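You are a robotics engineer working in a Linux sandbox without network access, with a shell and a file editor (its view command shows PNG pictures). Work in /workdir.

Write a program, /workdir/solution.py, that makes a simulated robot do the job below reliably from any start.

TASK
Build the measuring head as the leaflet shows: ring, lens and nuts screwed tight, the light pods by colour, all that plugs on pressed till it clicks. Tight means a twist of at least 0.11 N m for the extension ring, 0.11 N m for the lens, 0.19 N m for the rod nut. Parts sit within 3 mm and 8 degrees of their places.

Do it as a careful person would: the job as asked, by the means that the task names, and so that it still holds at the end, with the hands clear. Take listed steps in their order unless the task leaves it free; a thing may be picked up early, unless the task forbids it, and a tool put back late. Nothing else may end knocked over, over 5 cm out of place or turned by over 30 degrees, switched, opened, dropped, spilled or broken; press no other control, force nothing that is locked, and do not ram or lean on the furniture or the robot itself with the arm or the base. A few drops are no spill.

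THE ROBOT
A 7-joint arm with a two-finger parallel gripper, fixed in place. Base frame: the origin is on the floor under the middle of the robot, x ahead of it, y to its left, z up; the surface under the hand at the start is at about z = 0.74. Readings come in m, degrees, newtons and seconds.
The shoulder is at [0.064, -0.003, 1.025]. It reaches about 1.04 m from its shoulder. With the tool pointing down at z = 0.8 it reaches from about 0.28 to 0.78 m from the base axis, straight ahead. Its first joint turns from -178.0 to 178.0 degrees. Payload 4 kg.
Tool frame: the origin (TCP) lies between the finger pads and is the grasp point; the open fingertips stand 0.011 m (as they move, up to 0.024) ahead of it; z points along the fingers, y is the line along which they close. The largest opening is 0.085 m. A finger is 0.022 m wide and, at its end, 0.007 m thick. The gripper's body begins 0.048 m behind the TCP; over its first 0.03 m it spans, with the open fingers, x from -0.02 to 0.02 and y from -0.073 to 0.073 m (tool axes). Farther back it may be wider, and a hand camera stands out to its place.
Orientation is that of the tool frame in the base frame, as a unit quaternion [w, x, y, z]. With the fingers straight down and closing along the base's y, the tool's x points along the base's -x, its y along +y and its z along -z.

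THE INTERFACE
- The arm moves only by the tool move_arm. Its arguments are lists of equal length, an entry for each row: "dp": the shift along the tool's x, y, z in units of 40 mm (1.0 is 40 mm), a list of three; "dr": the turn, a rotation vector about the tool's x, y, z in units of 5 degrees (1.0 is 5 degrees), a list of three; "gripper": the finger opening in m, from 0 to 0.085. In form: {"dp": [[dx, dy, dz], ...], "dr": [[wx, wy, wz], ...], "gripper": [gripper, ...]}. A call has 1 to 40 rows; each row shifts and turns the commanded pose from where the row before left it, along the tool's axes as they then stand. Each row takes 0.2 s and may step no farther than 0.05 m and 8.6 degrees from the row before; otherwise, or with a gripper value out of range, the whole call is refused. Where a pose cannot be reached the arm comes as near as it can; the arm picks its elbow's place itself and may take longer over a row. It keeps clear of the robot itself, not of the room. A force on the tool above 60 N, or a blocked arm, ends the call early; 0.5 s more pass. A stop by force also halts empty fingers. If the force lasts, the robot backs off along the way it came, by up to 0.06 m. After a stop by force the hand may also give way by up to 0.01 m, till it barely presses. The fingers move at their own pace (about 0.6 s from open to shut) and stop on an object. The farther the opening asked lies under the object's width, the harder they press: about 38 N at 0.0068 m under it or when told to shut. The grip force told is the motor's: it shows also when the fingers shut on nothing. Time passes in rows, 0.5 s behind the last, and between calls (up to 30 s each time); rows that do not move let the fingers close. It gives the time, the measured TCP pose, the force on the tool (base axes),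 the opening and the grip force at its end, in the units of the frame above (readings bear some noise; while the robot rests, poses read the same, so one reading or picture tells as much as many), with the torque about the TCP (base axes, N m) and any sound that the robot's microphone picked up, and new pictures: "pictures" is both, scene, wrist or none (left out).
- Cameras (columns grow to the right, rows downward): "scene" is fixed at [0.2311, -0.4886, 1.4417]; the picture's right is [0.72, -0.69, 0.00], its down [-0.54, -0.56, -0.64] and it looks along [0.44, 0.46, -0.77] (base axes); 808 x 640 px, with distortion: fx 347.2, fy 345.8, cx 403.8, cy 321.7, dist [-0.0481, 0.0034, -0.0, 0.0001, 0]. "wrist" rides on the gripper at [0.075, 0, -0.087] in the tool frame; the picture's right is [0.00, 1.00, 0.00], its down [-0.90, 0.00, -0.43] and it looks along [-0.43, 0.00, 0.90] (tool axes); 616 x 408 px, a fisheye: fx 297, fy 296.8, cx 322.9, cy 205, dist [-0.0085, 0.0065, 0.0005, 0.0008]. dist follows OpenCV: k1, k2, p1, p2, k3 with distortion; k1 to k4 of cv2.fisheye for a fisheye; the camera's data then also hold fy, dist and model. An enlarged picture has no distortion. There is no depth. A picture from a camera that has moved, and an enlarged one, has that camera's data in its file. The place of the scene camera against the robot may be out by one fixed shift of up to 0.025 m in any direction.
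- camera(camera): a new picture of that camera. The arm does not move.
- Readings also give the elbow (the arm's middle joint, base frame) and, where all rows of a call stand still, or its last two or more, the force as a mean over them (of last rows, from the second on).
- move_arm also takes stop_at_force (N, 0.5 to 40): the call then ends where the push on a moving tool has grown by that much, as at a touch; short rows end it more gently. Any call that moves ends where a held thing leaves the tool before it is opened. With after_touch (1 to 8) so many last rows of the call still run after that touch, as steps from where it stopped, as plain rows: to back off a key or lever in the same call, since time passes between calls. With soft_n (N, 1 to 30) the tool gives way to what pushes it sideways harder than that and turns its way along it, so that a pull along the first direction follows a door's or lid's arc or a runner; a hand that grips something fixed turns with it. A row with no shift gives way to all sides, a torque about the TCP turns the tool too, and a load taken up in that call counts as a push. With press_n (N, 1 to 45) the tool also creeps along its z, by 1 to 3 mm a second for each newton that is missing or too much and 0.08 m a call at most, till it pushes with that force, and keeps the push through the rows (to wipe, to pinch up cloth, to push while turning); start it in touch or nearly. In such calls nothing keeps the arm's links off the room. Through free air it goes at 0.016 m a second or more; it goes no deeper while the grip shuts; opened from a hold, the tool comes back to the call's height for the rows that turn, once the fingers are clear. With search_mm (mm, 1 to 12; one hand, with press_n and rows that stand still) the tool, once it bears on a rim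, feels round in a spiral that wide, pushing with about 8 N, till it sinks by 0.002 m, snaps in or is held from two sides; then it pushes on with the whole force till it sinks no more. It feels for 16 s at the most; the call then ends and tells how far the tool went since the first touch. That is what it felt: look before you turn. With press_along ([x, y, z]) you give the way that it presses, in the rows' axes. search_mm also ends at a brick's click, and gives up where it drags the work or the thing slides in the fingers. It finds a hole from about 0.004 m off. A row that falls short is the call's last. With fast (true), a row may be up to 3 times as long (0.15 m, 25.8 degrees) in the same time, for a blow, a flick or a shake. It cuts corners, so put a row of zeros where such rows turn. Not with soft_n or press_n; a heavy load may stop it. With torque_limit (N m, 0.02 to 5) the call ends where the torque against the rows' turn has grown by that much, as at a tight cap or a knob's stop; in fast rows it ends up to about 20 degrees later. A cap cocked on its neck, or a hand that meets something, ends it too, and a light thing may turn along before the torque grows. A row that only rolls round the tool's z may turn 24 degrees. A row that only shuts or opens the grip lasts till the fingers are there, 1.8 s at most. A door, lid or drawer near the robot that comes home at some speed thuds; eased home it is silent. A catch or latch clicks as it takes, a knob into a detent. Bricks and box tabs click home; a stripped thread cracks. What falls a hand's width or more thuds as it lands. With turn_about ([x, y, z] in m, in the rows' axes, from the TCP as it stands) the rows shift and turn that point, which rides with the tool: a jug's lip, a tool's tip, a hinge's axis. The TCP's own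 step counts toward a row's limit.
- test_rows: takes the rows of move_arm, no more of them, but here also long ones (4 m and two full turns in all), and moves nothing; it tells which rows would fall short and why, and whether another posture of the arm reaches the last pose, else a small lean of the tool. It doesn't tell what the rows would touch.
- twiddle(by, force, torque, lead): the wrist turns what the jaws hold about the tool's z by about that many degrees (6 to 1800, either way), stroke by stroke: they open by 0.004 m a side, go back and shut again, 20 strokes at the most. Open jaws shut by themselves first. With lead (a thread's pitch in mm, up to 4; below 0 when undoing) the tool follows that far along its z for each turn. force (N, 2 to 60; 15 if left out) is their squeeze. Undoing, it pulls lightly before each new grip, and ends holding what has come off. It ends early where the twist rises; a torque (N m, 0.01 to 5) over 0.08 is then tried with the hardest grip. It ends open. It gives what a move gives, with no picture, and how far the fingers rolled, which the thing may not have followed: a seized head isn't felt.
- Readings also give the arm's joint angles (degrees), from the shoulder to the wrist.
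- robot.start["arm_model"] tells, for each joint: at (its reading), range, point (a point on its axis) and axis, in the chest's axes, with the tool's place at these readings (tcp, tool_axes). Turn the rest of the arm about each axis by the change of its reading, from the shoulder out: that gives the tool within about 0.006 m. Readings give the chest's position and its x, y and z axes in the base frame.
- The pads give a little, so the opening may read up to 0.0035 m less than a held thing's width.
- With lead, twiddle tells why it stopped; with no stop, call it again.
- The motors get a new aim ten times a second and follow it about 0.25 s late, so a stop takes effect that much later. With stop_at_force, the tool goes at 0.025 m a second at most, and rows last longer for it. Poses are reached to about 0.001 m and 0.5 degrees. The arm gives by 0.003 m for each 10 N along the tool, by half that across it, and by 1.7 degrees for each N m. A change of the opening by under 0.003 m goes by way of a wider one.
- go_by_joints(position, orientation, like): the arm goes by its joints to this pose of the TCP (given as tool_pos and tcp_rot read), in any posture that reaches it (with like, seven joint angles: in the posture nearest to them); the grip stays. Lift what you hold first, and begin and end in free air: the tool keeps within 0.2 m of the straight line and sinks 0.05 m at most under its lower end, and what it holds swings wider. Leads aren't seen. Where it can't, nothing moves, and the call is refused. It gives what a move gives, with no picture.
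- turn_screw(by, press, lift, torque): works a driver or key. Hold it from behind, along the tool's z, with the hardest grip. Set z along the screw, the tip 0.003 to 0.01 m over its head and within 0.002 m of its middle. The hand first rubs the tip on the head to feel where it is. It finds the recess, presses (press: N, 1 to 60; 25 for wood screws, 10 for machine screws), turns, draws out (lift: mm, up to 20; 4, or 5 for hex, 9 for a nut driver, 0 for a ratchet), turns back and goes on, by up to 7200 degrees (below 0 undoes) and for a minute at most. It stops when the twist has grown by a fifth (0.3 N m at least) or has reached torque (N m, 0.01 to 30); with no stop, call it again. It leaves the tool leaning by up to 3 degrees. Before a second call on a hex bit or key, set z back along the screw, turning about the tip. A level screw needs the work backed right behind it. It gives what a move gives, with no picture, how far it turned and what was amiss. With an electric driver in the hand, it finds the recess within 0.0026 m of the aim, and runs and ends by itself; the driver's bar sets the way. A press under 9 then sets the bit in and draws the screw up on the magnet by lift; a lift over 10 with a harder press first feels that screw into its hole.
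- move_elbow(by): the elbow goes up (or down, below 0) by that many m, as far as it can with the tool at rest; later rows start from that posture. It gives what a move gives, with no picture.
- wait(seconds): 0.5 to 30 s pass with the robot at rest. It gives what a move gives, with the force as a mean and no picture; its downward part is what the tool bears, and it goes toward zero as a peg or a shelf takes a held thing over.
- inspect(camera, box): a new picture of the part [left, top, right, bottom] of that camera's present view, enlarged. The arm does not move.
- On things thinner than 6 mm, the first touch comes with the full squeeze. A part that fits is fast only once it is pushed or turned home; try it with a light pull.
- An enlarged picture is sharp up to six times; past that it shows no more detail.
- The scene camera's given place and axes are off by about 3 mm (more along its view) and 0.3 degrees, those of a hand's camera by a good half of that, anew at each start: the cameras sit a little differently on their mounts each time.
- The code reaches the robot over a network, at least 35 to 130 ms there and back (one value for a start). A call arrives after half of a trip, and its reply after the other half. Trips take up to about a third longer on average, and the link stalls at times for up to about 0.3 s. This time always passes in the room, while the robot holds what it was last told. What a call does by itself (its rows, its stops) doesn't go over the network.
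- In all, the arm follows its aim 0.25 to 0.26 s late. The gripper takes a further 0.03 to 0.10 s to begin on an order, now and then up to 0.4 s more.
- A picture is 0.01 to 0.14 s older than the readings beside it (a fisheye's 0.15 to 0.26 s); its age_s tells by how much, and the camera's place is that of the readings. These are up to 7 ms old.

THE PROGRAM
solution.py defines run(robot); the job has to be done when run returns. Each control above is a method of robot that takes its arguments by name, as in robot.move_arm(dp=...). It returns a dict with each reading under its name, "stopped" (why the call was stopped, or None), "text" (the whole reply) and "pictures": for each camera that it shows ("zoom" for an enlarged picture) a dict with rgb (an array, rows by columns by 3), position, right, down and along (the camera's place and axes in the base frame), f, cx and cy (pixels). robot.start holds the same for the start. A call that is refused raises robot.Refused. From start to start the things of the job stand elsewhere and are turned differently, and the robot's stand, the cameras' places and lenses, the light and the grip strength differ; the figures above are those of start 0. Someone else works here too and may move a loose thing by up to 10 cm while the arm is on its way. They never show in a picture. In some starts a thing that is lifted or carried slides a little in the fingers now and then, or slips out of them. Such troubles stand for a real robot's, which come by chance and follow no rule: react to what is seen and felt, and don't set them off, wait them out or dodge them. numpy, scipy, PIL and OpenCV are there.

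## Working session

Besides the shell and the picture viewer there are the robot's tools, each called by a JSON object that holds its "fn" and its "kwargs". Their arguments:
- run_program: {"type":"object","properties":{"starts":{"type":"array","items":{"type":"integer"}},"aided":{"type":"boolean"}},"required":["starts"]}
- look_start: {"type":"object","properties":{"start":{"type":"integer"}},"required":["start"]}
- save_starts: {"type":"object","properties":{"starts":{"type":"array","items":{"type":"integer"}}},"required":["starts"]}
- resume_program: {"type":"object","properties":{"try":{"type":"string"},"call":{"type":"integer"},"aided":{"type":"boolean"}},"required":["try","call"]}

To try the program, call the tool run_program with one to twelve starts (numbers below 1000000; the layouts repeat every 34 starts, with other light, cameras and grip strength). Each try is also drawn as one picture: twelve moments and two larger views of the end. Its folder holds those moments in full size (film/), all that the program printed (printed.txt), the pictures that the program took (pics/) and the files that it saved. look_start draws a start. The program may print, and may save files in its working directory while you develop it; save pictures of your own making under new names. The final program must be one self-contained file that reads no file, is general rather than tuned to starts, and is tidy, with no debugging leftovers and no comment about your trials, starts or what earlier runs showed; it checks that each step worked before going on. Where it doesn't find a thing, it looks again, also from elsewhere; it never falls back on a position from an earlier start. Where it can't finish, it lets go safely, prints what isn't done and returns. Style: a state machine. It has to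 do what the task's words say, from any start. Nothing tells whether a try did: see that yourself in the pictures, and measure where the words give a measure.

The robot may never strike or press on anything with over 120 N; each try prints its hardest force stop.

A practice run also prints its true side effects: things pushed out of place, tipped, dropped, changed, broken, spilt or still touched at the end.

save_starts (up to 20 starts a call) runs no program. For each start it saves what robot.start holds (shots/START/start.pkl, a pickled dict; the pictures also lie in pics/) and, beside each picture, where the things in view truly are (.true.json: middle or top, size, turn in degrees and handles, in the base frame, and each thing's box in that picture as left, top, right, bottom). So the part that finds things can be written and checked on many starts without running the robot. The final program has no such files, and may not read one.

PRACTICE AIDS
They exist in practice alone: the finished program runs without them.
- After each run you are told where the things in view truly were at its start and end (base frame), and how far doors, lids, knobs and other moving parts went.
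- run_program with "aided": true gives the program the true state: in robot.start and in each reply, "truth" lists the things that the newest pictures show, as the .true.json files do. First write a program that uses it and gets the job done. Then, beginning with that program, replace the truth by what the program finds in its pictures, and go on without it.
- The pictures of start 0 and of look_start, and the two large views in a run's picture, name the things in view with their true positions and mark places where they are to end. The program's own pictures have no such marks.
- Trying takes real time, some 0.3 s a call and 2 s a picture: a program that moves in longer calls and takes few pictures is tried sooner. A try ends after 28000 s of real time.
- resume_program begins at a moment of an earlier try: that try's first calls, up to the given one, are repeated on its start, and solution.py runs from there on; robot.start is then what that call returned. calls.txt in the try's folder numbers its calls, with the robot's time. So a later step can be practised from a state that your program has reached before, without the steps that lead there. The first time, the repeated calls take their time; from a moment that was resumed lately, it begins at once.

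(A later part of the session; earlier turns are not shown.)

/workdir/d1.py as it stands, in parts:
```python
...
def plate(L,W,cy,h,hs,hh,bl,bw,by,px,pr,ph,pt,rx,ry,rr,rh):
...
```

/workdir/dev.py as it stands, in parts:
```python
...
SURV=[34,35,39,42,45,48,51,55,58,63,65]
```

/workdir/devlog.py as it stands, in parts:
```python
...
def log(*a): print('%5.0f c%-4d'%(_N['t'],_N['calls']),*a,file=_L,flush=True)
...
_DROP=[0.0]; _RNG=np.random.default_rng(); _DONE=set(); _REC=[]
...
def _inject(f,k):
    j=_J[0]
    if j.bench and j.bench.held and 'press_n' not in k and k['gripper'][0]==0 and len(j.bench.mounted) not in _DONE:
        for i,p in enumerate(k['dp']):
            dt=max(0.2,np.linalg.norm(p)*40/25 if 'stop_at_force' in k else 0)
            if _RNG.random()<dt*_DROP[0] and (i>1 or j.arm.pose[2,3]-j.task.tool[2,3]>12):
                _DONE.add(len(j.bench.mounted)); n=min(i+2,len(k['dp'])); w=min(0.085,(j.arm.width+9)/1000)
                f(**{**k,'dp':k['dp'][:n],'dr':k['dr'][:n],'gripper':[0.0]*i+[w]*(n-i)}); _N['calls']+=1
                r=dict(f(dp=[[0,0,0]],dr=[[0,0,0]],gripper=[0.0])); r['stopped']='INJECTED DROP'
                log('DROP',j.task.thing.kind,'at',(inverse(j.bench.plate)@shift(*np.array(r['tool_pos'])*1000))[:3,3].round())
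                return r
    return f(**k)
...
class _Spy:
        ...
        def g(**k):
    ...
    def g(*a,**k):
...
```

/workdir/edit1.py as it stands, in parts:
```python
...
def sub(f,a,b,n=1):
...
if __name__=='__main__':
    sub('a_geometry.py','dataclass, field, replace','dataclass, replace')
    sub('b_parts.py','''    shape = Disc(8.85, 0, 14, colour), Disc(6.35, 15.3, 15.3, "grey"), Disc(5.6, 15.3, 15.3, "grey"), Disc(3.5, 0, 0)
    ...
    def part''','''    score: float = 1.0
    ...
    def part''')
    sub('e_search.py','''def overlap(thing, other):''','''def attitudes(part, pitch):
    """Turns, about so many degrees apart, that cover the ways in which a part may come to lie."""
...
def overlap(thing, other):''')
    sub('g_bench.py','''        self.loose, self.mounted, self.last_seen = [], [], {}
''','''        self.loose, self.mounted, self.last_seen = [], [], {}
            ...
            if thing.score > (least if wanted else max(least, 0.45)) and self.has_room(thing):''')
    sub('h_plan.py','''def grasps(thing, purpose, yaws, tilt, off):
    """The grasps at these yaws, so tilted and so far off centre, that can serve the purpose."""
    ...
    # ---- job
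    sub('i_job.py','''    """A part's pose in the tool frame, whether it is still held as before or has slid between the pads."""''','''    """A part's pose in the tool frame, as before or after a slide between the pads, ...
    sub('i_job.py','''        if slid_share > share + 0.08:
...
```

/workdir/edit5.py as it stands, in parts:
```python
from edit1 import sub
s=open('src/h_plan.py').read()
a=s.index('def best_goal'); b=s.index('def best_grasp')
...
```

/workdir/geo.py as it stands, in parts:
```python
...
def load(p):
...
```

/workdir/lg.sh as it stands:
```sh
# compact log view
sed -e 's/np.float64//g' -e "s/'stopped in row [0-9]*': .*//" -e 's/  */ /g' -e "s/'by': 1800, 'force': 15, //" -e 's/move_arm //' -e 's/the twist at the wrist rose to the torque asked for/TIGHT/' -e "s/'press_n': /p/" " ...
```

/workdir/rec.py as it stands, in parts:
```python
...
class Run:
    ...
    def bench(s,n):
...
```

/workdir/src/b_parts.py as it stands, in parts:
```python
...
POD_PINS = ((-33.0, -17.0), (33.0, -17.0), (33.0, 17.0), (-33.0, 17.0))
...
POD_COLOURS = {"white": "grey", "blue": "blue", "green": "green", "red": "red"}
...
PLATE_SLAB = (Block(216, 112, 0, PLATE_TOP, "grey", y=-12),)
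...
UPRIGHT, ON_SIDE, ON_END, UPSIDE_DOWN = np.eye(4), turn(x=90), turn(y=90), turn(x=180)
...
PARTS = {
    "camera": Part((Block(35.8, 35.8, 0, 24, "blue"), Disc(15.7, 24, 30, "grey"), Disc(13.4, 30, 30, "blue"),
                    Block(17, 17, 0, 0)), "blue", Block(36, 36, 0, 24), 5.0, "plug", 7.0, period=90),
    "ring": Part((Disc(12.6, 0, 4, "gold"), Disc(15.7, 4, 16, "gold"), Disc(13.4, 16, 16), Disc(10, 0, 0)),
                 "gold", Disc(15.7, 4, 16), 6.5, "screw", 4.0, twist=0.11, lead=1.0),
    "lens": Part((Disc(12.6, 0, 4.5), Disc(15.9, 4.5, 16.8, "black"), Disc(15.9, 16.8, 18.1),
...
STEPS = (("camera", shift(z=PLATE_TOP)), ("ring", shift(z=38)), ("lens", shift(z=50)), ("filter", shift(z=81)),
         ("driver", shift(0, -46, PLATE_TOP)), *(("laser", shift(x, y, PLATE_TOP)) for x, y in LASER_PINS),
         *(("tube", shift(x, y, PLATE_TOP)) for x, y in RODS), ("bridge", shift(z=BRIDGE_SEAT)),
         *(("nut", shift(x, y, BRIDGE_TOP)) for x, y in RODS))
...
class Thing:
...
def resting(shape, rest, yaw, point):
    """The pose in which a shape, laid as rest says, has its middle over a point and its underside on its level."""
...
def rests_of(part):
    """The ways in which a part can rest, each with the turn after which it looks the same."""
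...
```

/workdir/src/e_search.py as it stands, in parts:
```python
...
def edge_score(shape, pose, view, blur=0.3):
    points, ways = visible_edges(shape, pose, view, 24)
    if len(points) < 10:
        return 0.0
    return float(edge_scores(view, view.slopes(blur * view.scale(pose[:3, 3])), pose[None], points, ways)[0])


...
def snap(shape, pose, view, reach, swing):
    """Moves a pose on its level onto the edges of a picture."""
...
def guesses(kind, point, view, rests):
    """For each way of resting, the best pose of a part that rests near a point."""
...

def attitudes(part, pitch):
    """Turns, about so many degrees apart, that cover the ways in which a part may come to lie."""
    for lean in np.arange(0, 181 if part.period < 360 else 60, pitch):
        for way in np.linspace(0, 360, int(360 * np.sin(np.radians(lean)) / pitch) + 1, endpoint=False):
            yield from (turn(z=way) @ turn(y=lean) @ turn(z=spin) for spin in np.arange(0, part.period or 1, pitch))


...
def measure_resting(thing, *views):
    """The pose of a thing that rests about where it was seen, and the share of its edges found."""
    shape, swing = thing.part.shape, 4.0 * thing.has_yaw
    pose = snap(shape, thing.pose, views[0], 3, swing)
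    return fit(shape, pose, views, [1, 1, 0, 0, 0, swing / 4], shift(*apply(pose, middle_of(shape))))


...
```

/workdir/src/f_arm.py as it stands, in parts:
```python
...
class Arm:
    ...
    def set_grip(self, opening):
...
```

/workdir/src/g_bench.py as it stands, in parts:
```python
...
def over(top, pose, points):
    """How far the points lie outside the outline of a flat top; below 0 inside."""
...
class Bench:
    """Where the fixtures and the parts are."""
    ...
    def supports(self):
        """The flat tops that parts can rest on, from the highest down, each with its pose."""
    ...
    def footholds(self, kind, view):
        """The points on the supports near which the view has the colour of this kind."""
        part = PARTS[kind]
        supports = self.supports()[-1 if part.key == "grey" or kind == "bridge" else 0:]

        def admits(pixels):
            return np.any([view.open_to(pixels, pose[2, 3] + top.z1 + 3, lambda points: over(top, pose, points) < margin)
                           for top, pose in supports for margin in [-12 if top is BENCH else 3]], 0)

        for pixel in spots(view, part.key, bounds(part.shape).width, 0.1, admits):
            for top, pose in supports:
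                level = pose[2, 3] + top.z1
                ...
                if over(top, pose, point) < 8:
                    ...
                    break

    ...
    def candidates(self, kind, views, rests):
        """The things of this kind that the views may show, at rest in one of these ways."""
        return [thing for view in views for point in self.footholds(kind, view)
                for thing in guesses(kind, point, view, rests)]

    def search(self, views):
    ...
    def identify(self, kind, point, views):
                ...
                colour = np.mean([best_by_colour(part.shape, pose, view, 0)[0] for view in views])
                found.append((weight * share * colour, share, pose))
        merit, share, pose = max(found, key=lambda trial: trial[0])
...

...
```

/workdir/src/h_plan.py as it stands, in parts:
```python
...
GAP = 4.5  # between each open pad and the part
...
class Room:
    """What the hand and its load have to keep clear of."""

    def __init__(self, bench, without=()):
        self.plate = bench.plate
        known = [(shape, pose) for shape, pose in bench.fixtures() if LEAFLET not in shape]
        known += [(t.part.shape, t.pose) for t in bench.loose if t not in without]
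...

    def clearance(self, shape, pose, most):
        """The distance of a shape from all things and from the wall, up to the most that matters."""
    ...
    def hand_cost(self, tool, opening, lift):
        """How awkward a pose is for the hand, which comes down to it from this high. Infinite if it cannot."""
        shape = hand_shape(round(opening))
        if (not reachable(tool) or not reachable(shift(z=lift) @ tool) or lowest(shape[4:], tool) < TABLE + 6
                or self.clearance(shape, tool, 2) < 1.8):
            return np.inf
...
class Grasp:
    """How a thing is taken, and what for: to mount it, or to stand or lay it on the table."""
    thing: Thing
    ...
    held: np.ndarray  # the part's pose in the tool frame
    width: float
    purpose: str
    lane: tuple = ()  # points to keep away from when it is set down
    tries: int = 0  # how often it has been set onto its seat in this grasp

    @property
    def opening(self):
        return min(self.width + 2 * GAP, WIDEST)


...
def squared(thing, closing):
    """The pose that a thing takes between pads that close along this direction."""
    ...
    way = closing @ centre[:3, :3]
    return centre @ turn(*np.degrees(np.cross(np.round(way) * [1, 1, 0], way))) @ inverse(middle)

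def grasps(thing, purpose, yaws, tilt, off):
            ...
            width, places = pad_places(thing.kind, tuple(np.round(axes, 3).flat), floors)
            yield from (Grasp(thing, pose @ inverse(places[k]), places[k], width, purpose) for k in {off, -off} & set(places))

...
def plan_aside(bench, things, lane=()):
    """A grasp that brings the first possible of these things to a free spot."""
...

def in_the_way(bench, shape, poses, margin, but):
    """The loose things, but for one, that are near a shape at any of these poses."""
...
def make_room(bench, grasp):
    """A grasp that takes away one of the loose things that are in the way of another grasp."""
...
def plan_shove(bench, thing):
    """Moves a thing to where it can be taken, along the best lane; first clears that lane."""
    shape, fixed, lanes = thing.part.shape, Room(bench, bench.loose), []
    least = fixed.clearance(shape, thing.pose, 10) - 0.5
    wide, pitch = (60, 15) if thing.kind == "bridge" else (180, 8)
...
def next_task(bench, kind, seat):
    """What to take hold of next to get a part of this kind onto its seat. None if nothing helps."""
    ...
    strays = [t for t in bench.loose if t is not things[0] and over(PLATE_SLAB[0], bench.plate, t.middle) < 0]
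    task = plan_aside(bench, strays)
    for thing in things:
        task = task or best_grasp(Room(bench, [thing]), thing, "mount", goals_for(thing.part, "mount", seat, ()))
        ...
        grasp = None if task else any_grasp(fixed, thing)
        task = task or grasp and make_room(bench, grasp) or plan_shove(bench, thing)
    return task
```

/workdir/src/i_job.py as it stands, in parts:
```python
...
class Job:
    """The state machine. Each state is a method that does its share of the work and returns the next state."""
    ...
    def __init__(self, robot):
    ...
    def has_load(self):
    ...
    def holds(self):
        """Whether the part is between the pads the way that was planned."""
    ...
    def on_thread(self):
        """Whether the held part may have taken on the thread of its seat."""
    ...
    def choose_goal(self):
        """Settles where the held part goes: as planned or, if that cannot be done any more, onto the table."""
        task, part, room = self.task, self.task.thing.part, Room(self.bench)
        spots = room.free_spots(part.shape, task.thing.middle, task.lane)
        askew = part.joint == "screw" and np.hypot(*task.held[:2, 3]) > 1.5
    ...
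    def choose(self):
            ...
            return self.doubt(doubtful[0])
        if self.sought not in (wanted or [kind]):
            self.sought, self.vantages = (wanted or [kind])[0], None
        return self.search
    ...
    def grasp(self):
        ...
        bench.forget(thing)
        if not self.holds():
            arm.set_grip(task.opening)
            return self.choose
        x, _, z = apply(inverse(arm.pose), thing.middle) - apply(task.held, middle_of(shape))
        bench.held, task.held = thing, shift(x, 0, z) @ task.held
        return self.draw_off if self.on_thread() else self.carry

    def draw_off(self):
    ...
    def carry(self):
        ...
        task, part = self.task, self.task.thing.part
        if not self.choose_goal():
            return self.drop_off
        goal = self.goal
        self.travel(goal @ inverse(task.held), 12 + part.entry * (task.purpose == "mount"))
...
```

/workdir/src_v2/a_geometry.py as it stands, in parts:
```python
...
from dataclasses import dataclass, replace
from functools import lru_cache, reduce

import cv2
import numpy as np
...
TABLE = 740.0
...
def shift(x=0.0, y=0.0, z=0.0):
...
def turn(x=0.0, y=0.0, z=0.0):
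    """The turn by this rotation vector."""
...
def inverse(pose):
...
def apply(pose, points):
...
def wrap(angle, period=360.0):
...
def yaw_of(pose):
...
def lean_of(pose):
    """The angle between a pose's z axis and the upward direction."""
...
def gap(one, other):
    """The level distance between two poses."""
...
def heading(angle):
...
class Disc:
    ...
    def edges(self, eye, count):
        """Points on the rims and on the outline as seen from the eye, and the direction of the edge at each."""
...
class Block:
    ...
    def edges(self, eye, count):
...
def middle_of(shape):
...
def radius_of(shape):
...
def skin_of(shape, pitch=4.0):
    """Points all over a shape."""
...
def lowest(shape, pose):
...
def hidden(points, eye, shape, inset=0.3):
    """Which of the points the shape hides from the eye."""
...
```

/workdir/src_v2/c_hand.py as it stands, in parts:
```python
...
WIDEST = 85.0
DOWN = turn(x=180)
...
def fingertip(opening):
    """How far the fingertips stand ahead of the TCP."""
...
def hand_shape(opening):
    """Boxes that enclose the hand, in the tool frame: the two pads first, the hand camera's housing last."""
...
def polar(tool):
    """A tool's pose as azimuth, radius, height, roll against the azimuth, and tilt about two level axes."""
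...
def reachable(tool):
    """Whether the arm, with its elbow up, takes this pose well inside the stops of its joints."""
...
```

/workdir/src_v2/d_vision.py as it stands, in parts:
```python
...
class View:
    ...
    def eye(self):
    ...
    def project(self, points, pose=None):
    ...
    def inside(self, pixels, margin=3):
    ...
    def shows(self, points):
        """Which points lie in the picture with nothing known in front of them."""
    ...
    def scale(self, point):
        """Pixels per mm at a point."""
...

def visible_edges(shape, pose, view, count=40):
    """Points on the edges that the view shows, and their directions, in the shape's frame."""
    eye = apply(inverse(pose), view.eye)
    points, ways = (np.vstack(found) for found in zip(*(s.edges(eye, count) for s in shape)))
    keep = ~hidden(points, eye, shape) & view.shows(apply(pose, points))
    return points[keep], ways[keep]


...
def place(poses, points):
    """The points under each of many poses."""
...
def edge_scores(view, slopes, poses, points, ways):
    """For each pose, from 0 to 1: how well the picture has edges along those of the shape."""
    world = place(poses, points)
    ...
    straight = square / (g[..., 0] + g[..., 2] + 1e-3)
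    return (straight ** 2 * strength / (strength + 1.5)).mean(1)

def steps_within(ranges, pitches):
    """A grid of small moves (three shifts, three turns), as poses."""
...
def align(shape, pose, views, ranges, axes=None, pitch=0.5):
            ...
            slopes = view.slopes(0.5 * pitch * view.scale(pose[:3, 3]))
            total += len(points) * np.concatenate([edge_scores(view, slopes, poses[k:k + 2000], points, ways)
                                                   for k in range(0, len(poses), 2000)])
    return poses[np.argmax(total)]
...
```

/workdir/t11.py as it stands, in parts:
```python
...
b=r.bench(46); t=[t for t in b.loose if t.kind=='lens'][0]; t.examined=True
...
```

View /workdir/v/a.png

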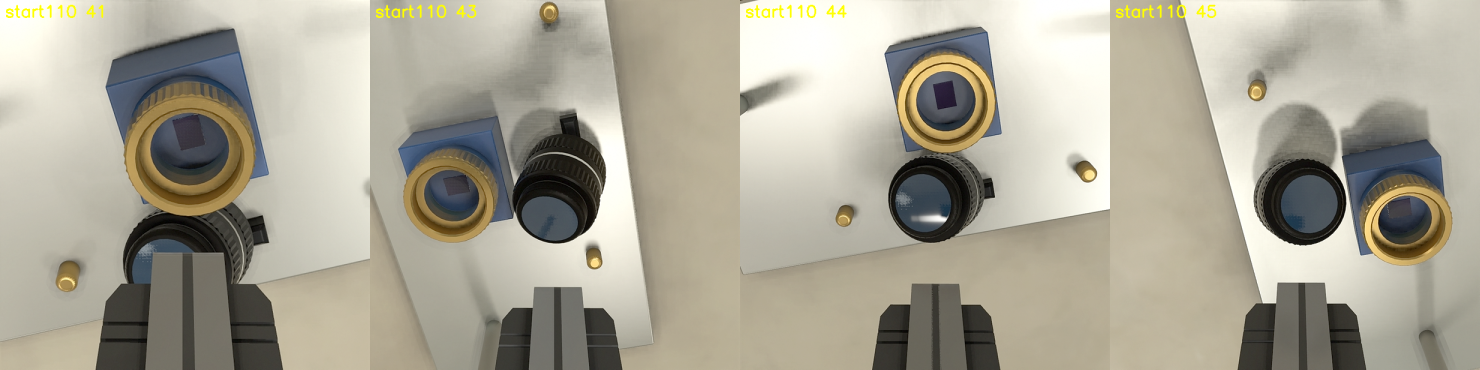

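```bash
cd /workdir; sh lg.sh runs/023_start126/log.txt 180 | awk '$1>=497 && $1<=600 || $1>=935 && $1<=1000'; sh lg.sh runs/023_start123/log.txt 180 | awk '$1>=456 && $1<=500 || $1>=974 && $1<=1010'; grep -h measure_held runs/023_start1{23,26,16}/log.txt | sed 's/  */ /g' | awk '{for(i=1;i<=NF;i++) if($i=="share" && $(i+1)<0.62) print}' | cut -c1-150
```

```text
 497 c209 GRASP laser lay r577 az39 z767 roll6 tilt0 e1
 501 c211 measure_resting pic66 laser moved [-0.62 -0.72] share 0.66 TRUE-EST [0.1 0.2 0.1] tilt 90 yaw 135.0
 510 c217 measure_held pic67 change [-0.34 0.04 0.92] turn [-0. -0.27 0.02] share 0.73 TRUE-EST [0.4 0.2 0.4] tilt 90 yaw 65.0
 510 c218 SET_DOWN laser roll-90 tilt0 j[69, 36, 7, 95, -6, 49, -84] e1
 517 c221 {p4.0} off [ 0. 0.3 -1. ] F [-0.17, -0.74, 2.47] w 13.4 32.6 
 529 c227 GRASP laser stand r487 az63 z769 roll92 tilt37 e2
 533 c229 measure_resting pic71 laser moved [0.65 0.04] share 0.75 TRUE-EST [-1. -0. 0.1] tilt 90 yaw 65.0
 543 c234 measure_held pic72 change [-0.23 -0.42 0.33] turn [ 0.42 0.19 -0.39] share 0.67 TRUE-EST [ 0.6 0.2 -0.9] tilt 2 yaw -125.0
 548 c237 measure_held pic74 change [-0.05 0.04 -0.07] turn [ 0.17 -0.22 -0.27] share 0.70 TRUE-EST [0.1 0.2 0.2] tilt 90 yaw -114.0
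 548 c238 SET_DOWN laser roll-93 tilt37 j[97, 46, 16, 89, 26, 62, -125] e3
 555 c241 {p4.0} off [ 1. -0. -0.3] F [-0.25, -0.57, 2.98] w 13.4 32.6 
 566 c247 GRASP laser stand r487 az66 z768 roll89 tilt45 e4
 571 c250 measure_resting pic78 laser moved [0.68 0.17] share 0.78 TRUE-EST [-0.8 0.6 0.1] tilt 90 yaw -114.0
 582 c256 measure_held pic79 change [ 0.26 -0.01 -0.49] turn [-0.02 -0.31 -0.02] share 0.71 TRUE-EST [-0.3 0.5 -0.7] tilt 0 yaw 36.0
 582 c257 SET_DOWN laser roll-85 tilt45 j[97, 53, 18, 81, 33, 64, -124] e4
 588 c259 {p4.0} off [-0.1 -0.1 0.2] F [-0.51, -0.41, 2.09] w 13.6 32.4 
 597 c265 GRASP laser mount r543 az63 z782 roll-3 tilt0 e5
 936 c378 measure_seated pic111 off [0.16 0.02 0.57] share 0.86 TRUE-EST [ 0.3 -0.4 -0.2] tilt 0 yaw -119.0
 940 c380 GRASP nut mount r602 az10 z768 roll4 tilt0 e1
 945 c383 measure_resting pic113 nut moved [ 0.51 -0.66] share 0.83 TRUE-EST [-0.1 1. -0.2] tilt 0 yaw -4.0
 957 c393 measure_held pic114 change [-1.3 -0.07 -1.94] turn [-0.09 0.37 0. ] share 0.96 TRUE-EST [0.9 0.7 0.7] tilt 1 yaw 14.0
 961 c396 measure_held pic116 change [-0.02 0.03 0.01] turn [-0.07 0.05 -0. ] share 0.90 TRUE-EST [1.1 0.2 1. ] tilt 1 yaw -16.0
 961 c397 SET_DOWN nut roll-3 tilt0 j[6, 35, 3, 97, -2, 48, -1] e2
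 968 c400 {p4.0} off [ 1.9 -0.4 -0.5] F [-0.32, -0.16, 1.68] w 25.2 32.9 
 974 c406 GRASP nut mount r479 az4 z768 roll-4 tilt0 e3
 978 c408 measure_resting pic120 nut moved [-0.32 -0.33] share 0.87 TRUE-EST [ 1. -0.2 -0.2] tilt 0 yaw -16.0
 988 c416 measure_held pic121 change [-0.26 0.02 -0.35] turn [-0.01 -0.26 -0. ] share 0.90 TRUE-EST [0.2 0.2 0.6] tilt 0 yaw 15.0
 988 c417 INSERT nut roll-0 tilt0 j[27, 38, -5, 83, 4, 59, -3] e3
 997 c426 measure_held pic123 change [0.17 0.03 0.16] turn [-0.01 -0.63 -0. ] share 0.93 TRUE-EST [-0.4 0. -0.2] tilt 1 yaw 13.0
 999 c427 {p5.0} off [0. 0.1 7.7] F [-0.89, -0.6, 4.41] w 25.1 33.2 
 456 c179 GRASP laser stand r459 az27 z768 roll-89 tilt45 e2
 460 c181 measure_resting pic55 laser moved [-0.88 0.1 ] share 0.86 TRUE-EST [0.2 0.5 0.1] tilt 90 yaw -152.0
 474 c189 measure_held pic56 change [ 0.45 0.42 -0.32] turn [ 0.26 -0.22 0.41] share 0.68 TRUE-EST [-0.2 -0.7 -0.7] tilt 1 yaw 18.0
 482 c192 measure_held pic58 change [ 0.18 0.02 -0.34] turn [0.11 0.09 0.11] share 0.71 TRUE-EST [-0.4 1.3 -0.9] tilt 0 yaw -122.0
 482 c193 SET_DOWN laser roll-73 tilt45 j[108, 60, 55, 92, 1, 45, -92] e3
 488 c195 {p4.0} off [ 1.6 -0.4 1.2] F [-0.44, -0.21, 2.69] w 13.5 19.8 
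 497 c201 GRASP laser mount r542 az52 z782 roll-6 tilt0 e4
 974 c383 GRASP nut stand r762 az13 z770 roll2 tilt15 e1
 978 c385 measure_resting pic111 nut moved [-0.36 -0.43] share 0.80 TRUE-EST [-0.8 0.5 -0.2] tilt 0 yaw 7.0
 989 c394 measure_held pic112 change [ 0.39 0.42 -0.09] turn [-0.02 -0.31 -0.07] share 0.91 TRUE-EST [-0.1 0.3 -0. ] tilt 0 yaw 32.0
 993 c397 measure_held pic114 change [ 0.08 0.05 -0.16] turn [-0.02 -0.17 -0.01] share 0.87 TRUE-EST [-0.5 0.1 -0.3] tilt 1 yaw -28.0
 993 c398 SET_DOWN nut roll-36 tilt16 j[37, 32, 21, 110, -2, 28, -38] e2
 999 c400 {p4.0} off [-1.5 -0.2 0.5] F [-0.85, -0.24, 3.4] w 25.6 19.6 
 1006 c406 GRASP nut mount r479 az16 z768 roll-0 tilt0 e3
 1010 c408 measure_resting pic118 nut moved [-0.51 -0.32] share 0.80 TRUE-EST [-0. 0.4 -0.2] tilt 0 yaw -29.0
 400 c140 measure_held pic45 change [ 0.36 0.44 -0.43] turn [-0. 0.66 -0.14] share 0.56 TRUE-EST [-0.5 0.5 -0.1] tilt 1 yaw 135.0
 449 c172 measure_held pic55 change [-0.45 0.01 -0.81] turn [-0. 0.47 -0.02] share 0.60 TRUE-EST [ 0.3 -0.1 -0.8] tilt 0 yaw 135.0
```

```bash
cd /workdir; cat > edit8.py <<'EOF'
from edit1 import sub
sub('a_geometry.py','from functools import lru_cache, reduce\n','from functools import lru_cache, reduce\nfrom itertools import product\n')
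sub('h_plan.py','''    def __init__(self, bench, without=()):
        self.plate = bench.plate
''','''    def __init__(self, bench, without=(), slack=0.0):
        self.plate, self.slack = bench.plate, slack
''')
sub('h_plan.py','''        if (not reachable(tool) or not reachable(shift(z=lift) @ tool) or lowest(shape[4:], tool) < TABLE + 6
                or self.clearance(shape, tool, 2) < 1.8):''','''        if (not reachable(tool) or not reachable(shift(z=lift) @ tool) or lowest(shape[4:], tool) < TABLE + 6 - 3 * self.slack
                or self.clearance(shape, tool, 2) < 1.8 - self.slack):''')
sub('i_job.py','''self.task.thing.part, Room(self.bench)
        spots''','''self.task.thing.part, Room(self.bench, slack=0.8)
        spots''')
sub('h_plan.py','''    """How a thing is taken, and what for: to mount it, or to stand or lay it on the table."""''',
 '''    """How a thing is taken, and what for: to mount it, to stand or lay it on the table, or just to pluck it out."""''')
sub('h_plan.py','''    width: float
    purpose: str
''','''    width: float
    opening: float
    purpose: str
''')
sub('h_plan.py','''  # how often it has been set onto its seat in this grasp

    @property
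    def opening(self):
        return min(self.width + 2 * GAP, WIDEST)
''','''  # how often it has been set onto its seat in this grasp
''')
sub('h_plan.py','''            yield from (Grasp(thing, pose @ inverse(places[k]), places[k], width, purpose) for k in {off, -off} & set(places))''',
'''            for held in (places[side] for side in {off, -off} & set(places)):
                yield Grasp(thing, pose @ inverse(held), held, width, width + 2 * GAP, purpose)''')
sub('h_plan.py','np.cross(np.round(way) * [1, 1, 0], way)','np.cross(np.round(way), way)')
sub('h_plan.py','''def in_the_way(''','''def plucks(thing):
    """Grasps, each with its cost, in which the pads may turn a thing a little as they close, or hold just its edge."""
    body = thing.part.body
    skin, centre = apply(thing.pose, skin_of(thing.part.shape, 2.0)), apply(thing.pose, middle_of((body,)))
    for yaw in range(0, 360, 10):
        pose = squared(thing, heading(yaw + 90))
        across = heading(yaw + 90) @ pose[:3, :3]
        skew = np.degrees(np.arccos(min(1.0, np.abs(across @ thing.pose[:3, :3].T @ heading(yaw + 90)))))
        sides = apply(pose, skin_of((body,), 2.0))
        offsets = (sides - centre) @ heading(yaw + 90)
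        sides, width = sides[np.abs(offsets) > offsets.max() - 0.4], np.ptp(offsets)
        yield from ()


def in_the_way(''')
s=open('src/h_plan.py').read()
a=s.index('def plucks'); b=s.index('def in_the_way')
s=s[:a]+'''def plucks(thing):
    """Grasps, each with its cost, that may turn a thing a little as the pads close, or that hold only some of it."""
    body = thing.part.body
    skin, centre = apply(thing.pose, skin_of(thing.part.shape, 2.0)), apply(thing.pose, middle_of((body,)))
    for yaw in range(0, 360, 10):
        closing = heading(yaw + 90)
        way = np.abs(closing @ thing.pose[:3, :3])
        skew = np.degrees(np.arccos(way.max() if thing.part.period else max(way[2], np.hypot(*way[:2]) - 1e-9)))
        pose = squared(thing, closing)
        sides = apply(pose, skin_of((body,), 2.0))
        aside = np.abs((sides - sides.mean(0)) @ closing)
        sides, width = sides[aside > aside.max() - 0.4], np.ptp(sides @ closing)
        for tilt, off, rise in product(range(-45, 46, 15), range(-12, 13, 6), range(-12, 25, 3)) if skew < 28 else ():
            tip = shift(*centre + off * heading(yaw) + [0, 0, rise]) @ turn(z=yaw) @ DOWN @ turn(y=tilt)
            touched, between = ((points - tip[:3, 3]) @ tip[:3, :3] for points in (sides, skin))
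            share = np.mean((np.abs(touched[:, 0]) < 10) & (np.abs(touched[:, 2] + 19) < 17))
            between = between[(np.abs(between[:, 0]) < 14) & (between[:, 2] < 3), 1]
            if share > 0.2 and np.ptp(between) < WIDEST - 6:
                tool = tip @ shift(0, (between.min() + between.max()) / 2, -fingertip(width))
                yield (skew / 25 + abs(tilt) / 60 + abs(off) / 30 - np.log(share),
                       Grasp(thing, tool, inverse(tool) @ pose, width, np.ptp(between) + 6, "pluck"))


def plan_pluck(bench, things):
    """Any grasp that gets one of these things out of a tight place, however it then hangs in the fingers."""
    room = Room(bench)
    for thing in things:
        others = Room(bench, [thing])
        for _, grasp in sorted(plucks(thing), key=lambda pair: pair[0]):
            shut = hand_shape(round(grasp.width))
            if (lowest(shut, grasp.tool) > TABLE + 1.5 and others.clearance(shut, grasp.tool, 1) > 0.5
                    and np.isfinite(room.hand_cost(grasp.tool, grasp.opening, 90))):
                return grasp
    return None


'''+s[b:]
open('src/h_plan.py','w').write(s)
sub('h_plan.py','''    task = plan_aside(bench, strays)
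''','''    task = plan_aside(bench, strays) or plan_pluck(bench, strays)
''')
sub('h_plan.py','''        task = task or grasp and make_room(bench, grasp) or plan_shove(bench, thing)
''','''        task = task or grasp and make_room(bench, grasp) or plan_pluck(bench, [thing]) or plan_shove(bench, thing)
''')
sub('h_plan.py','least = fixed.clearance(shape, thing.pose, 10) - 0.5','least = fixed.clearance(shape, thing.pose, 10) - 1.0')
sub('i_job.py','''        if not self.holds():
            arm.set_grip(task.opening)
            return self.choose
''','''        if not (self.has_load() if task.purpose == "pluck" else self.holds()):
            arm.set_grip(task.opening)
            return self.choose
''')
sub('i_job.py','''        return self.draw_off if self.on_thread() else self.carry
''','''        return self.draw_off if self.on_thread() else self.carry
''')
sub('i_job.py','''        if not self.choose_goal():
            return self.drop_off
        goal = self.goal''','''        if task.purpose == "pluck" or not self.choose_goal():
            return self.drop_off
        goal = self.goal''')
sub('e_search.py','''    pose = snap(shape, thing.pose, views[0], 3, swing)''','''    pose = snap(shape, thing.pose, views[0], 2 + radius_of(shape) / 12, swing)''')
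EOF
python edit8.py; cat > cov.py <<'EOF'
# planner coverage for parts that fell near the plate
from dev import *
from collections import Counter
PL=pickle.load(open('plates.pkl','rb')); FX=pickle.load(open('fix.pkl','rb'))
rng=np.random.default_rng(int(sys.argv[1])); C=Counter(); FAIL=[]; t00=time.time()
while time.time()-t00<float(sys.argv[2]):
    s=rng.choice(SURV); P,tint=PL[s]; b=Bench(P,tint); b.leaflet,b.rack=FX[s]
    steps=[(k,b.plate@p) for k,p in STEPS]+[(n+' pod',b.plate@shift(x,y,92)) for n,(x,y) in zip(POD_COLOURS,POD_PINS)]
    k=rng.integers(16); kind,seat=steps[k]
    if kind=='bridge': continue
    b.mounted=[Thing(*t) for t in steps[:k]]; part=PARTS[kind]; sh=part.shape
    R=rests_of(part); rest=R[rng.choice(len(R),p=[.2,.2,.6] if len(R)==3 else None)][0]
    if kind in('tube','laser'): rest=ON_SIDE
    room=Room(b); room2=Room(b); p=(inverse(P)@seat)[:2,3]+rng.normal(0,45,2); yaw=rng.uniform(0,360)
    on=over(PLATE_SLAB[0],np.eye(4),np.array([*p,0]))<-2
    pose=resting(sh,rest,yaw,apply(P,[*p,12 if on else 0]))
    room.points=room.points[room.points[:,2]>TABLE+12.5] if on else room.points
    if room.clearance(sh,pose,5)<0: continue
    if rng.random()<0.5:
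        d=heading(rng.uniform(0,360))
        for _ in range(40):
            q=shift(*d)@pose
            if room.clearance(sh,q,5)<0 or (over(PLATE_SLAB[0],P,apply(q,middle_of(sh)))<-2)!=on: break
            pose=q
    t=Thing(kind,pose); b.loose=[t]; t0=time.time(); task=next_task(b,kind,seat); dt=time.time()-t0
    res='NONE' if task is None else getattr(task,'purpose','shove'); C[kind.split()[-1],res]+=1; C['all',res]+=1
    if task is None or dt>15: FAIL.append((kind,k,apply(inverse(P),t.middle).round().tolist(),round(lean_of(pose)),round(wrap(np.degrees(np.arctan2(pose[1,2],pose[0,2]))-yaw_of(P),180)),res,round(dt)))
for k in sorted({k for k,_ in C}): print(k,{r:n for (kk,r),n in C.items() if kk==k})
print(*FAIL,sep='\n')
EOF
export OMP_NUM_THREADS=1; (timeout 500 python cov.py 1 240 > o1.txt 2>&1 & timeout 500 python cov.py 2 240 > o2.txt 2>&1; wait); cat o1.txt o2.txt; cat >> t11.py <<'EOF'
t0=time.time(); g=plan_pluck(b,[t]); print(time.time()-t0,g and (polar(g.tool),(inverse(b.plate)@g.tool)[:3,3],g.width,g.opening))
EOF
timeout 100 python t11.py | tail -1
```

```text
all {'lay': 25, 'mount': 2, 'pluck': 11, 'stand': 11, 'NONE': 6}
camera {'stand': 2, 'lay': 1}
driver {'lay': 3, 'pluck': 1, 'stand': 1}
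filter {'pluck': 2, 'lay': 3}
laser {'lay': 6, 'stand': 5, 'pluck': 1}
lens {'lay': 1, 'pluck': 1}
nut {'lay': 2, 'NONE': 1, 'pluck': 2}
pod {'mount': 1, 'pluck': 4, 'stand': 1, 'NONE': 5, 'lay': 3}
ring {'lay': 2, 'mount': 1}
tube {'lay': 4, 'stand': 2}
('nut', np.int64(10), [-39.0, 16.0, 25.0], 90, -22, 'NONE', 36)
('red pod', np.int64(15), [-55.0, -15.0, 21.0], 90, -87, 'NONE', 18)
('red pod', np.int64(15), [-69.0, -19.0, 21.0], 90, -51, 'NONE', 19)
('blue pod', np.int64(13), [27.0, -0.0, 21.0], 90, -29, 'NONE', 29)
('blue pod', np.int64(13), [69.0, -20.0, 20.0], 180, 64, 'NONE', 50)
('green pod', np.int64(14), [66.0, 3.0, 20.0], 0, 45, 'NONE', 137)
all {'mount': 9, 'pluck': 10, 'stand': 7, 'NONE': 5, 'lay': 8}
camera {'lay': 2}
driver {'mount': 3, 'pluck': 3, 'lay': 2, 'stand': 1}
filter {'stand': 1, 'mount': 1, 'pluck': 1}
laser {'stand': 1, 'lay': 2}
lens {'lay': 1, 'pluck': 1}
nut {'NONE': 2, 'pluck': 1, 'lay': 1, 'stand': 1}
pod {'pluck': 2, 'mount': 2, 'NONE': 3, 'stand': 1}
ring {'mount': 3, 'pluck': 1}
tube {'stand': 2, 'pluck': 1}
('red pod', np.int64(15), [-67.0, 15.0, 20.0], 180, -65, 'NONE', 42)
('blue pod', np.int64(13), [65.0, 5.0, 21.0], 90, -68, 'NONE', 23)
('nut', np.int64(10), [-81.0, -10.0, 25.0], 90, -56, 'NONE', 18)
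('nut', np.int64(11), [73.0, -39.0, 25.0], 90, 86, 'NONE', 18)
('blue pod', np.int64(13), [34.0, -2.0, 20.0], 0, 45, 'NONE', 133)
1.705291748046875 (array([ 33.19, 468.84, 784.42,  26.81,   0.  ,   0.  ]), array([ -9.44, -38.61,  44.42]), np.float64(31.60457494874305), np.float64(41.5596293131325))
```

```bash
cd /workdir; cat > edit9.py <<'EOF'
from edit1 import sub
sub('d_vision.py','''def visible_edges(shape, pose, view, count=40):
    """Points on the edges that the view shows, and their directions, in the shape's frame."""
    eye = apply(inverse(pose), view.eye)
    points, ways = (np.vstack(found) for found in zip(*(s.edges(eye, count) for s in shape)))
    keep = ~hidden(points, eye, shape) & view.shows(apply(pose, points))
    return points[keep], ways[keep]
''','''def facing_edges(shape, pose, view, count):
    """Points on the edges that face the camera, and their directions, in the shape's frame."""
    eye = apply(inverse(pose), view.eye)
    points, ways = (np.vstack(found) for found in zip(*(s.edges(eye, count) for s in shape)))
    keep = ~hidden(points, eye, shape)
    return points[keep], ways[keep]


def visible_edges(shape, pose, view, count=40):
    """Those of the facing edges that the view shows."""
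    points, ways = facing_edges(shape, pose, view, count)
    keep = view.shows(apply(pose, points))
    return points[keep], ways[keep]
''')
sub('d_vision.py','''    """For each pose, from 0 to 1: how well the picture has edges along those of the shape."""''','''    """For each pose and point, from 0 to 1: how well the picture has an edge along that of the shape."""''')
sub('d_vision.py','''    return (straight ** 2 * strength / (strength + 1.5)).mean(1)''','''    return straight ** 2 * strength / (strength + 1.5)''')
sub('d_vision.py','''            total += len(points) * np.concatenate([edge_scores(view, slopes, poses[k:k + 2000], points, ways)
                                                   for k in range(0, len(poses), 2000)])''','''            total += np.concatenate([edge_scores(view, slopes, poses[k:k + 2000], points, ways).sum(1)
                                     for k in range(0, len(poses), 2000)])''')
sub('e_search.py','pose[None], points, ways)[0])','pose[None], points, ways).mean())')
sub('e_search.py','''def attitudes(part, pitch):''','''def outlined(kind, top, at, view, rests):
    """For each way of resting, the pose on a flat top that edges alone bear out best: for a part of the top's colour."""
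    shape, centre = PARTS[kind].shape, apply(at, [top.x, top.y, top.z1])
    moves = at @ steps_within([top.length / 2, top.width / 2, 0, 0, 0, 0], [2.0] * 6) @ inverse(at)
    slopes = view.slopes(view.scale(centre))
    for rest, period in rests:
        trials = []
        for yaw in np.arange(0, period or 1, 8):
            pose = resting(shape, rest, yaw, centre)
            points, ways = facing_edges(shape, pose, view, 16)
            scores = (edge_scores(view, slopes, moves @ pose, points, ways) * view.shows(place(moves @ pose, points))).mean(1)
            trials.append((scores.max(), moves[scores.argmax()] @ pose))
        pose = snap(shape, max(trials, key=lambda trial: trial[0])[1], view, 3, 5 if period else 0)
        yield Thing(kind, pose, edge_score(shape, pose, view) - 0.15)


def attitudes(part, pitch):''')
sub('g_bench.py','''        supports = self.supports()[-1 if part.key == "grey" or kind == "bridge" else 0:]
''','''        supports = [(top, pose) for top, pose in self.supports()[-1 if kind == "bridge" else 0:] if top.colour != part.key]
''')
sub('g_bench.py','''        return [thing for view in views for point in self.footholds(kind, view)
                for thing in guesses(kind, point, view, rests)]
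''','''        things = [thing for view in views for point in self.footholds(kind, view)
                  for thing in guesses(kind, point, view, rests)]
        for (top, pose), view in product(self.supports(), views) if kind in self.fallen else ():
            if top.colour == PARTS[kind].key and view.inside(view.project(apply(pose, top.skin(30)))).mean() > 0.1:
                things += outlined(kind, top, pose, view, rests)
        return things
''')
sub('g_bench.py','''                found.append((weight * share * colour, share, pose))''','''                found.append((weight * share * max(colour, 0.65 * (part.key == "grey")), share, pose))''')
sub('i_job.py','''        if self.sought not in (wanted or [kind]):
''','''        if any(thing.kind == kind for thing in self.bench.loose) and not wanted:
            self.effort += 4
        if self.sought not in (wanted or [kind]):
''')
EOF
python edit9.py
python - <<'EOF'
s=open('/workdir/devlog.py').read()
s=s.replace("if _RNG.random()<dt*_DROP[0] and (i>1","near=gap(j.arm.pose@shift(*40*np.sum(k['dp'][:i+1],0)),j.steps[0][1])\n            if _RNG.random()<dt*_DROP[0]*(12 if 12<near<110 else 1) and (i>1")
open('/workdir/devlog.py','w').write(s)
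open('/workdir/devdrop.py','w').write('''
_DROP[0]=1/9.0
_give=Job.give_up
def _skip(self):
    if not self.steps or self.steps[0][0] in('camera','tube','bridge'): return _give(self)
    _give(self); n={'ring':3,'lens':2}.get(self.steps[0][0],1)
    for _ in range(n):
        kind,seat=self.steps.pop(0); log('SKIP',kind); self.bench.mounted.append(Thing(kind,seat@shift(z=-300)))
    self.effort=self.headroom=0; self.sought=self.vantages=self.unchecked=self.bench.held=None
    return self.choose
Job.give_up=_skip
''')
EOF
grep -n "_inject" -A12 devlog.py | head -16; sh mk.sh devlog.py; OMP_NUM_THREADS=1 timeout 250 python mock.py 58; export OMP_NUM_THREADS=1; timeout 300 python t5.py 023_start126 023_start116
```

```text
16:def _inject(f,k):
17-    j=_J[0]
18-    if j.bench and j.bench.held and 'press_n' not in k and k['gripper'][0]==0 and len(j.bench.mounted) not in _DONE:
19-        for i,p in enumerate(k['dp']):
20-            dt=max(0.2,np.linalg.norm(p)*40/25 if 'stop_at_force' in k else 0)
21-            near=gap(j.arm.pose@shift(*40*np.sum(k['dp'][:i+1],0)),j.steps[0][1])
22-            if _RNG.random()<dt*_DROP[0]*(12 if 12<near<110 else 1) and (i>1 or j.arm.pose[2,3]-j.task.tool[2,3]>12):
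23-                _DONE.add(len(j.bench.mounted)); n=min(i+2,len(k['dp'])); w=min(0.085,(j.arm.width+9)/1000)
24-                f(**{**k,'dp':k['dp'][:n],'dr':k['dr'][:n],'gripper':[0.0]*i+[w]*(n-i)}); _N['calls']+=1
25-                r=dict(f(dp=[[0,0,0]],dr=[[0,0,0]],gripper=[0.0])); r['stopped']='INJECTED DROP'
26-                log('DROP',j.task.thing.kind,'at',(inverse(j.bench.plate)@shift(*np.array(r['tool_pos'])*1000))[:3,3].round())
27-                return r
28-    return f(**k)
--
45:            try: r=_inject(f,k) if n=='move_arm' and _DROP[0] else f(**k)
46-            except s.Refused as e: log('REFUSED',n,e); raise
The measuring head is built.
023_start126 rack [-273.  122.] n 16 missing [] off [('laser', 21, 0.51)] min 0.51 21s
023_start116 rack [-173.   82.] n 16 missing [] off [] min 0.53 14s
```

```bash
cd /workdir; ls; wc -l src/*; cat mk.sh
```

```text
b34.pkl
b35.pkl
b39.pkl
b42.pkl
b45.pkl
b48.pkl
b51.pkl
b55.pkl
b58.pkl
b63.pkl
b65.pkl
c1.py
cov.py
d1.py
d2.py
d3.py
dev.py
devdrop.py
devlog.py
dims.pkl
dims.py
edit1.py
edit2.py
edit3.py
edit4.py
edit5.py
edit6.py
edit7.py
edit8.py
edit9.py
fix.pkl
geo.py
lay.py
lg.sh
log.txt
mk.sh
mock.py
mount2.npy
mount2.pkl
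o1.txt
o2.txt
p1.py
p10.py
p11.py
p12.py
p13.py
p2.py
p3.py
p4.py
p5.py
p6.py
p7.py
p8.py
p9.py
pics
plates.pkl
r1.py
rec.py
runs
sheet.py
shots
solution.py
src
src_v1
src_v2
start0
t1.py
t10.py
t11.py
t2.py
t3.py
t4.py
t5.py
t6.py
t7.py
t8.py
t9.py
v
x1.py
x2.py
xlib.py
xm.py
   234 src/a_geometry.py
   124 src/b_parts.py
    76 src/c_hand.py
   229 src/d_vision.py
   296 src/e_search.py
   139 src/f_arm.py
   181 src/g_bench.py
   365 src/h_plan.py
   526 src/i_job.py
  2170 total
cat src/[a-i]_*.py "$@" > solution.py
```

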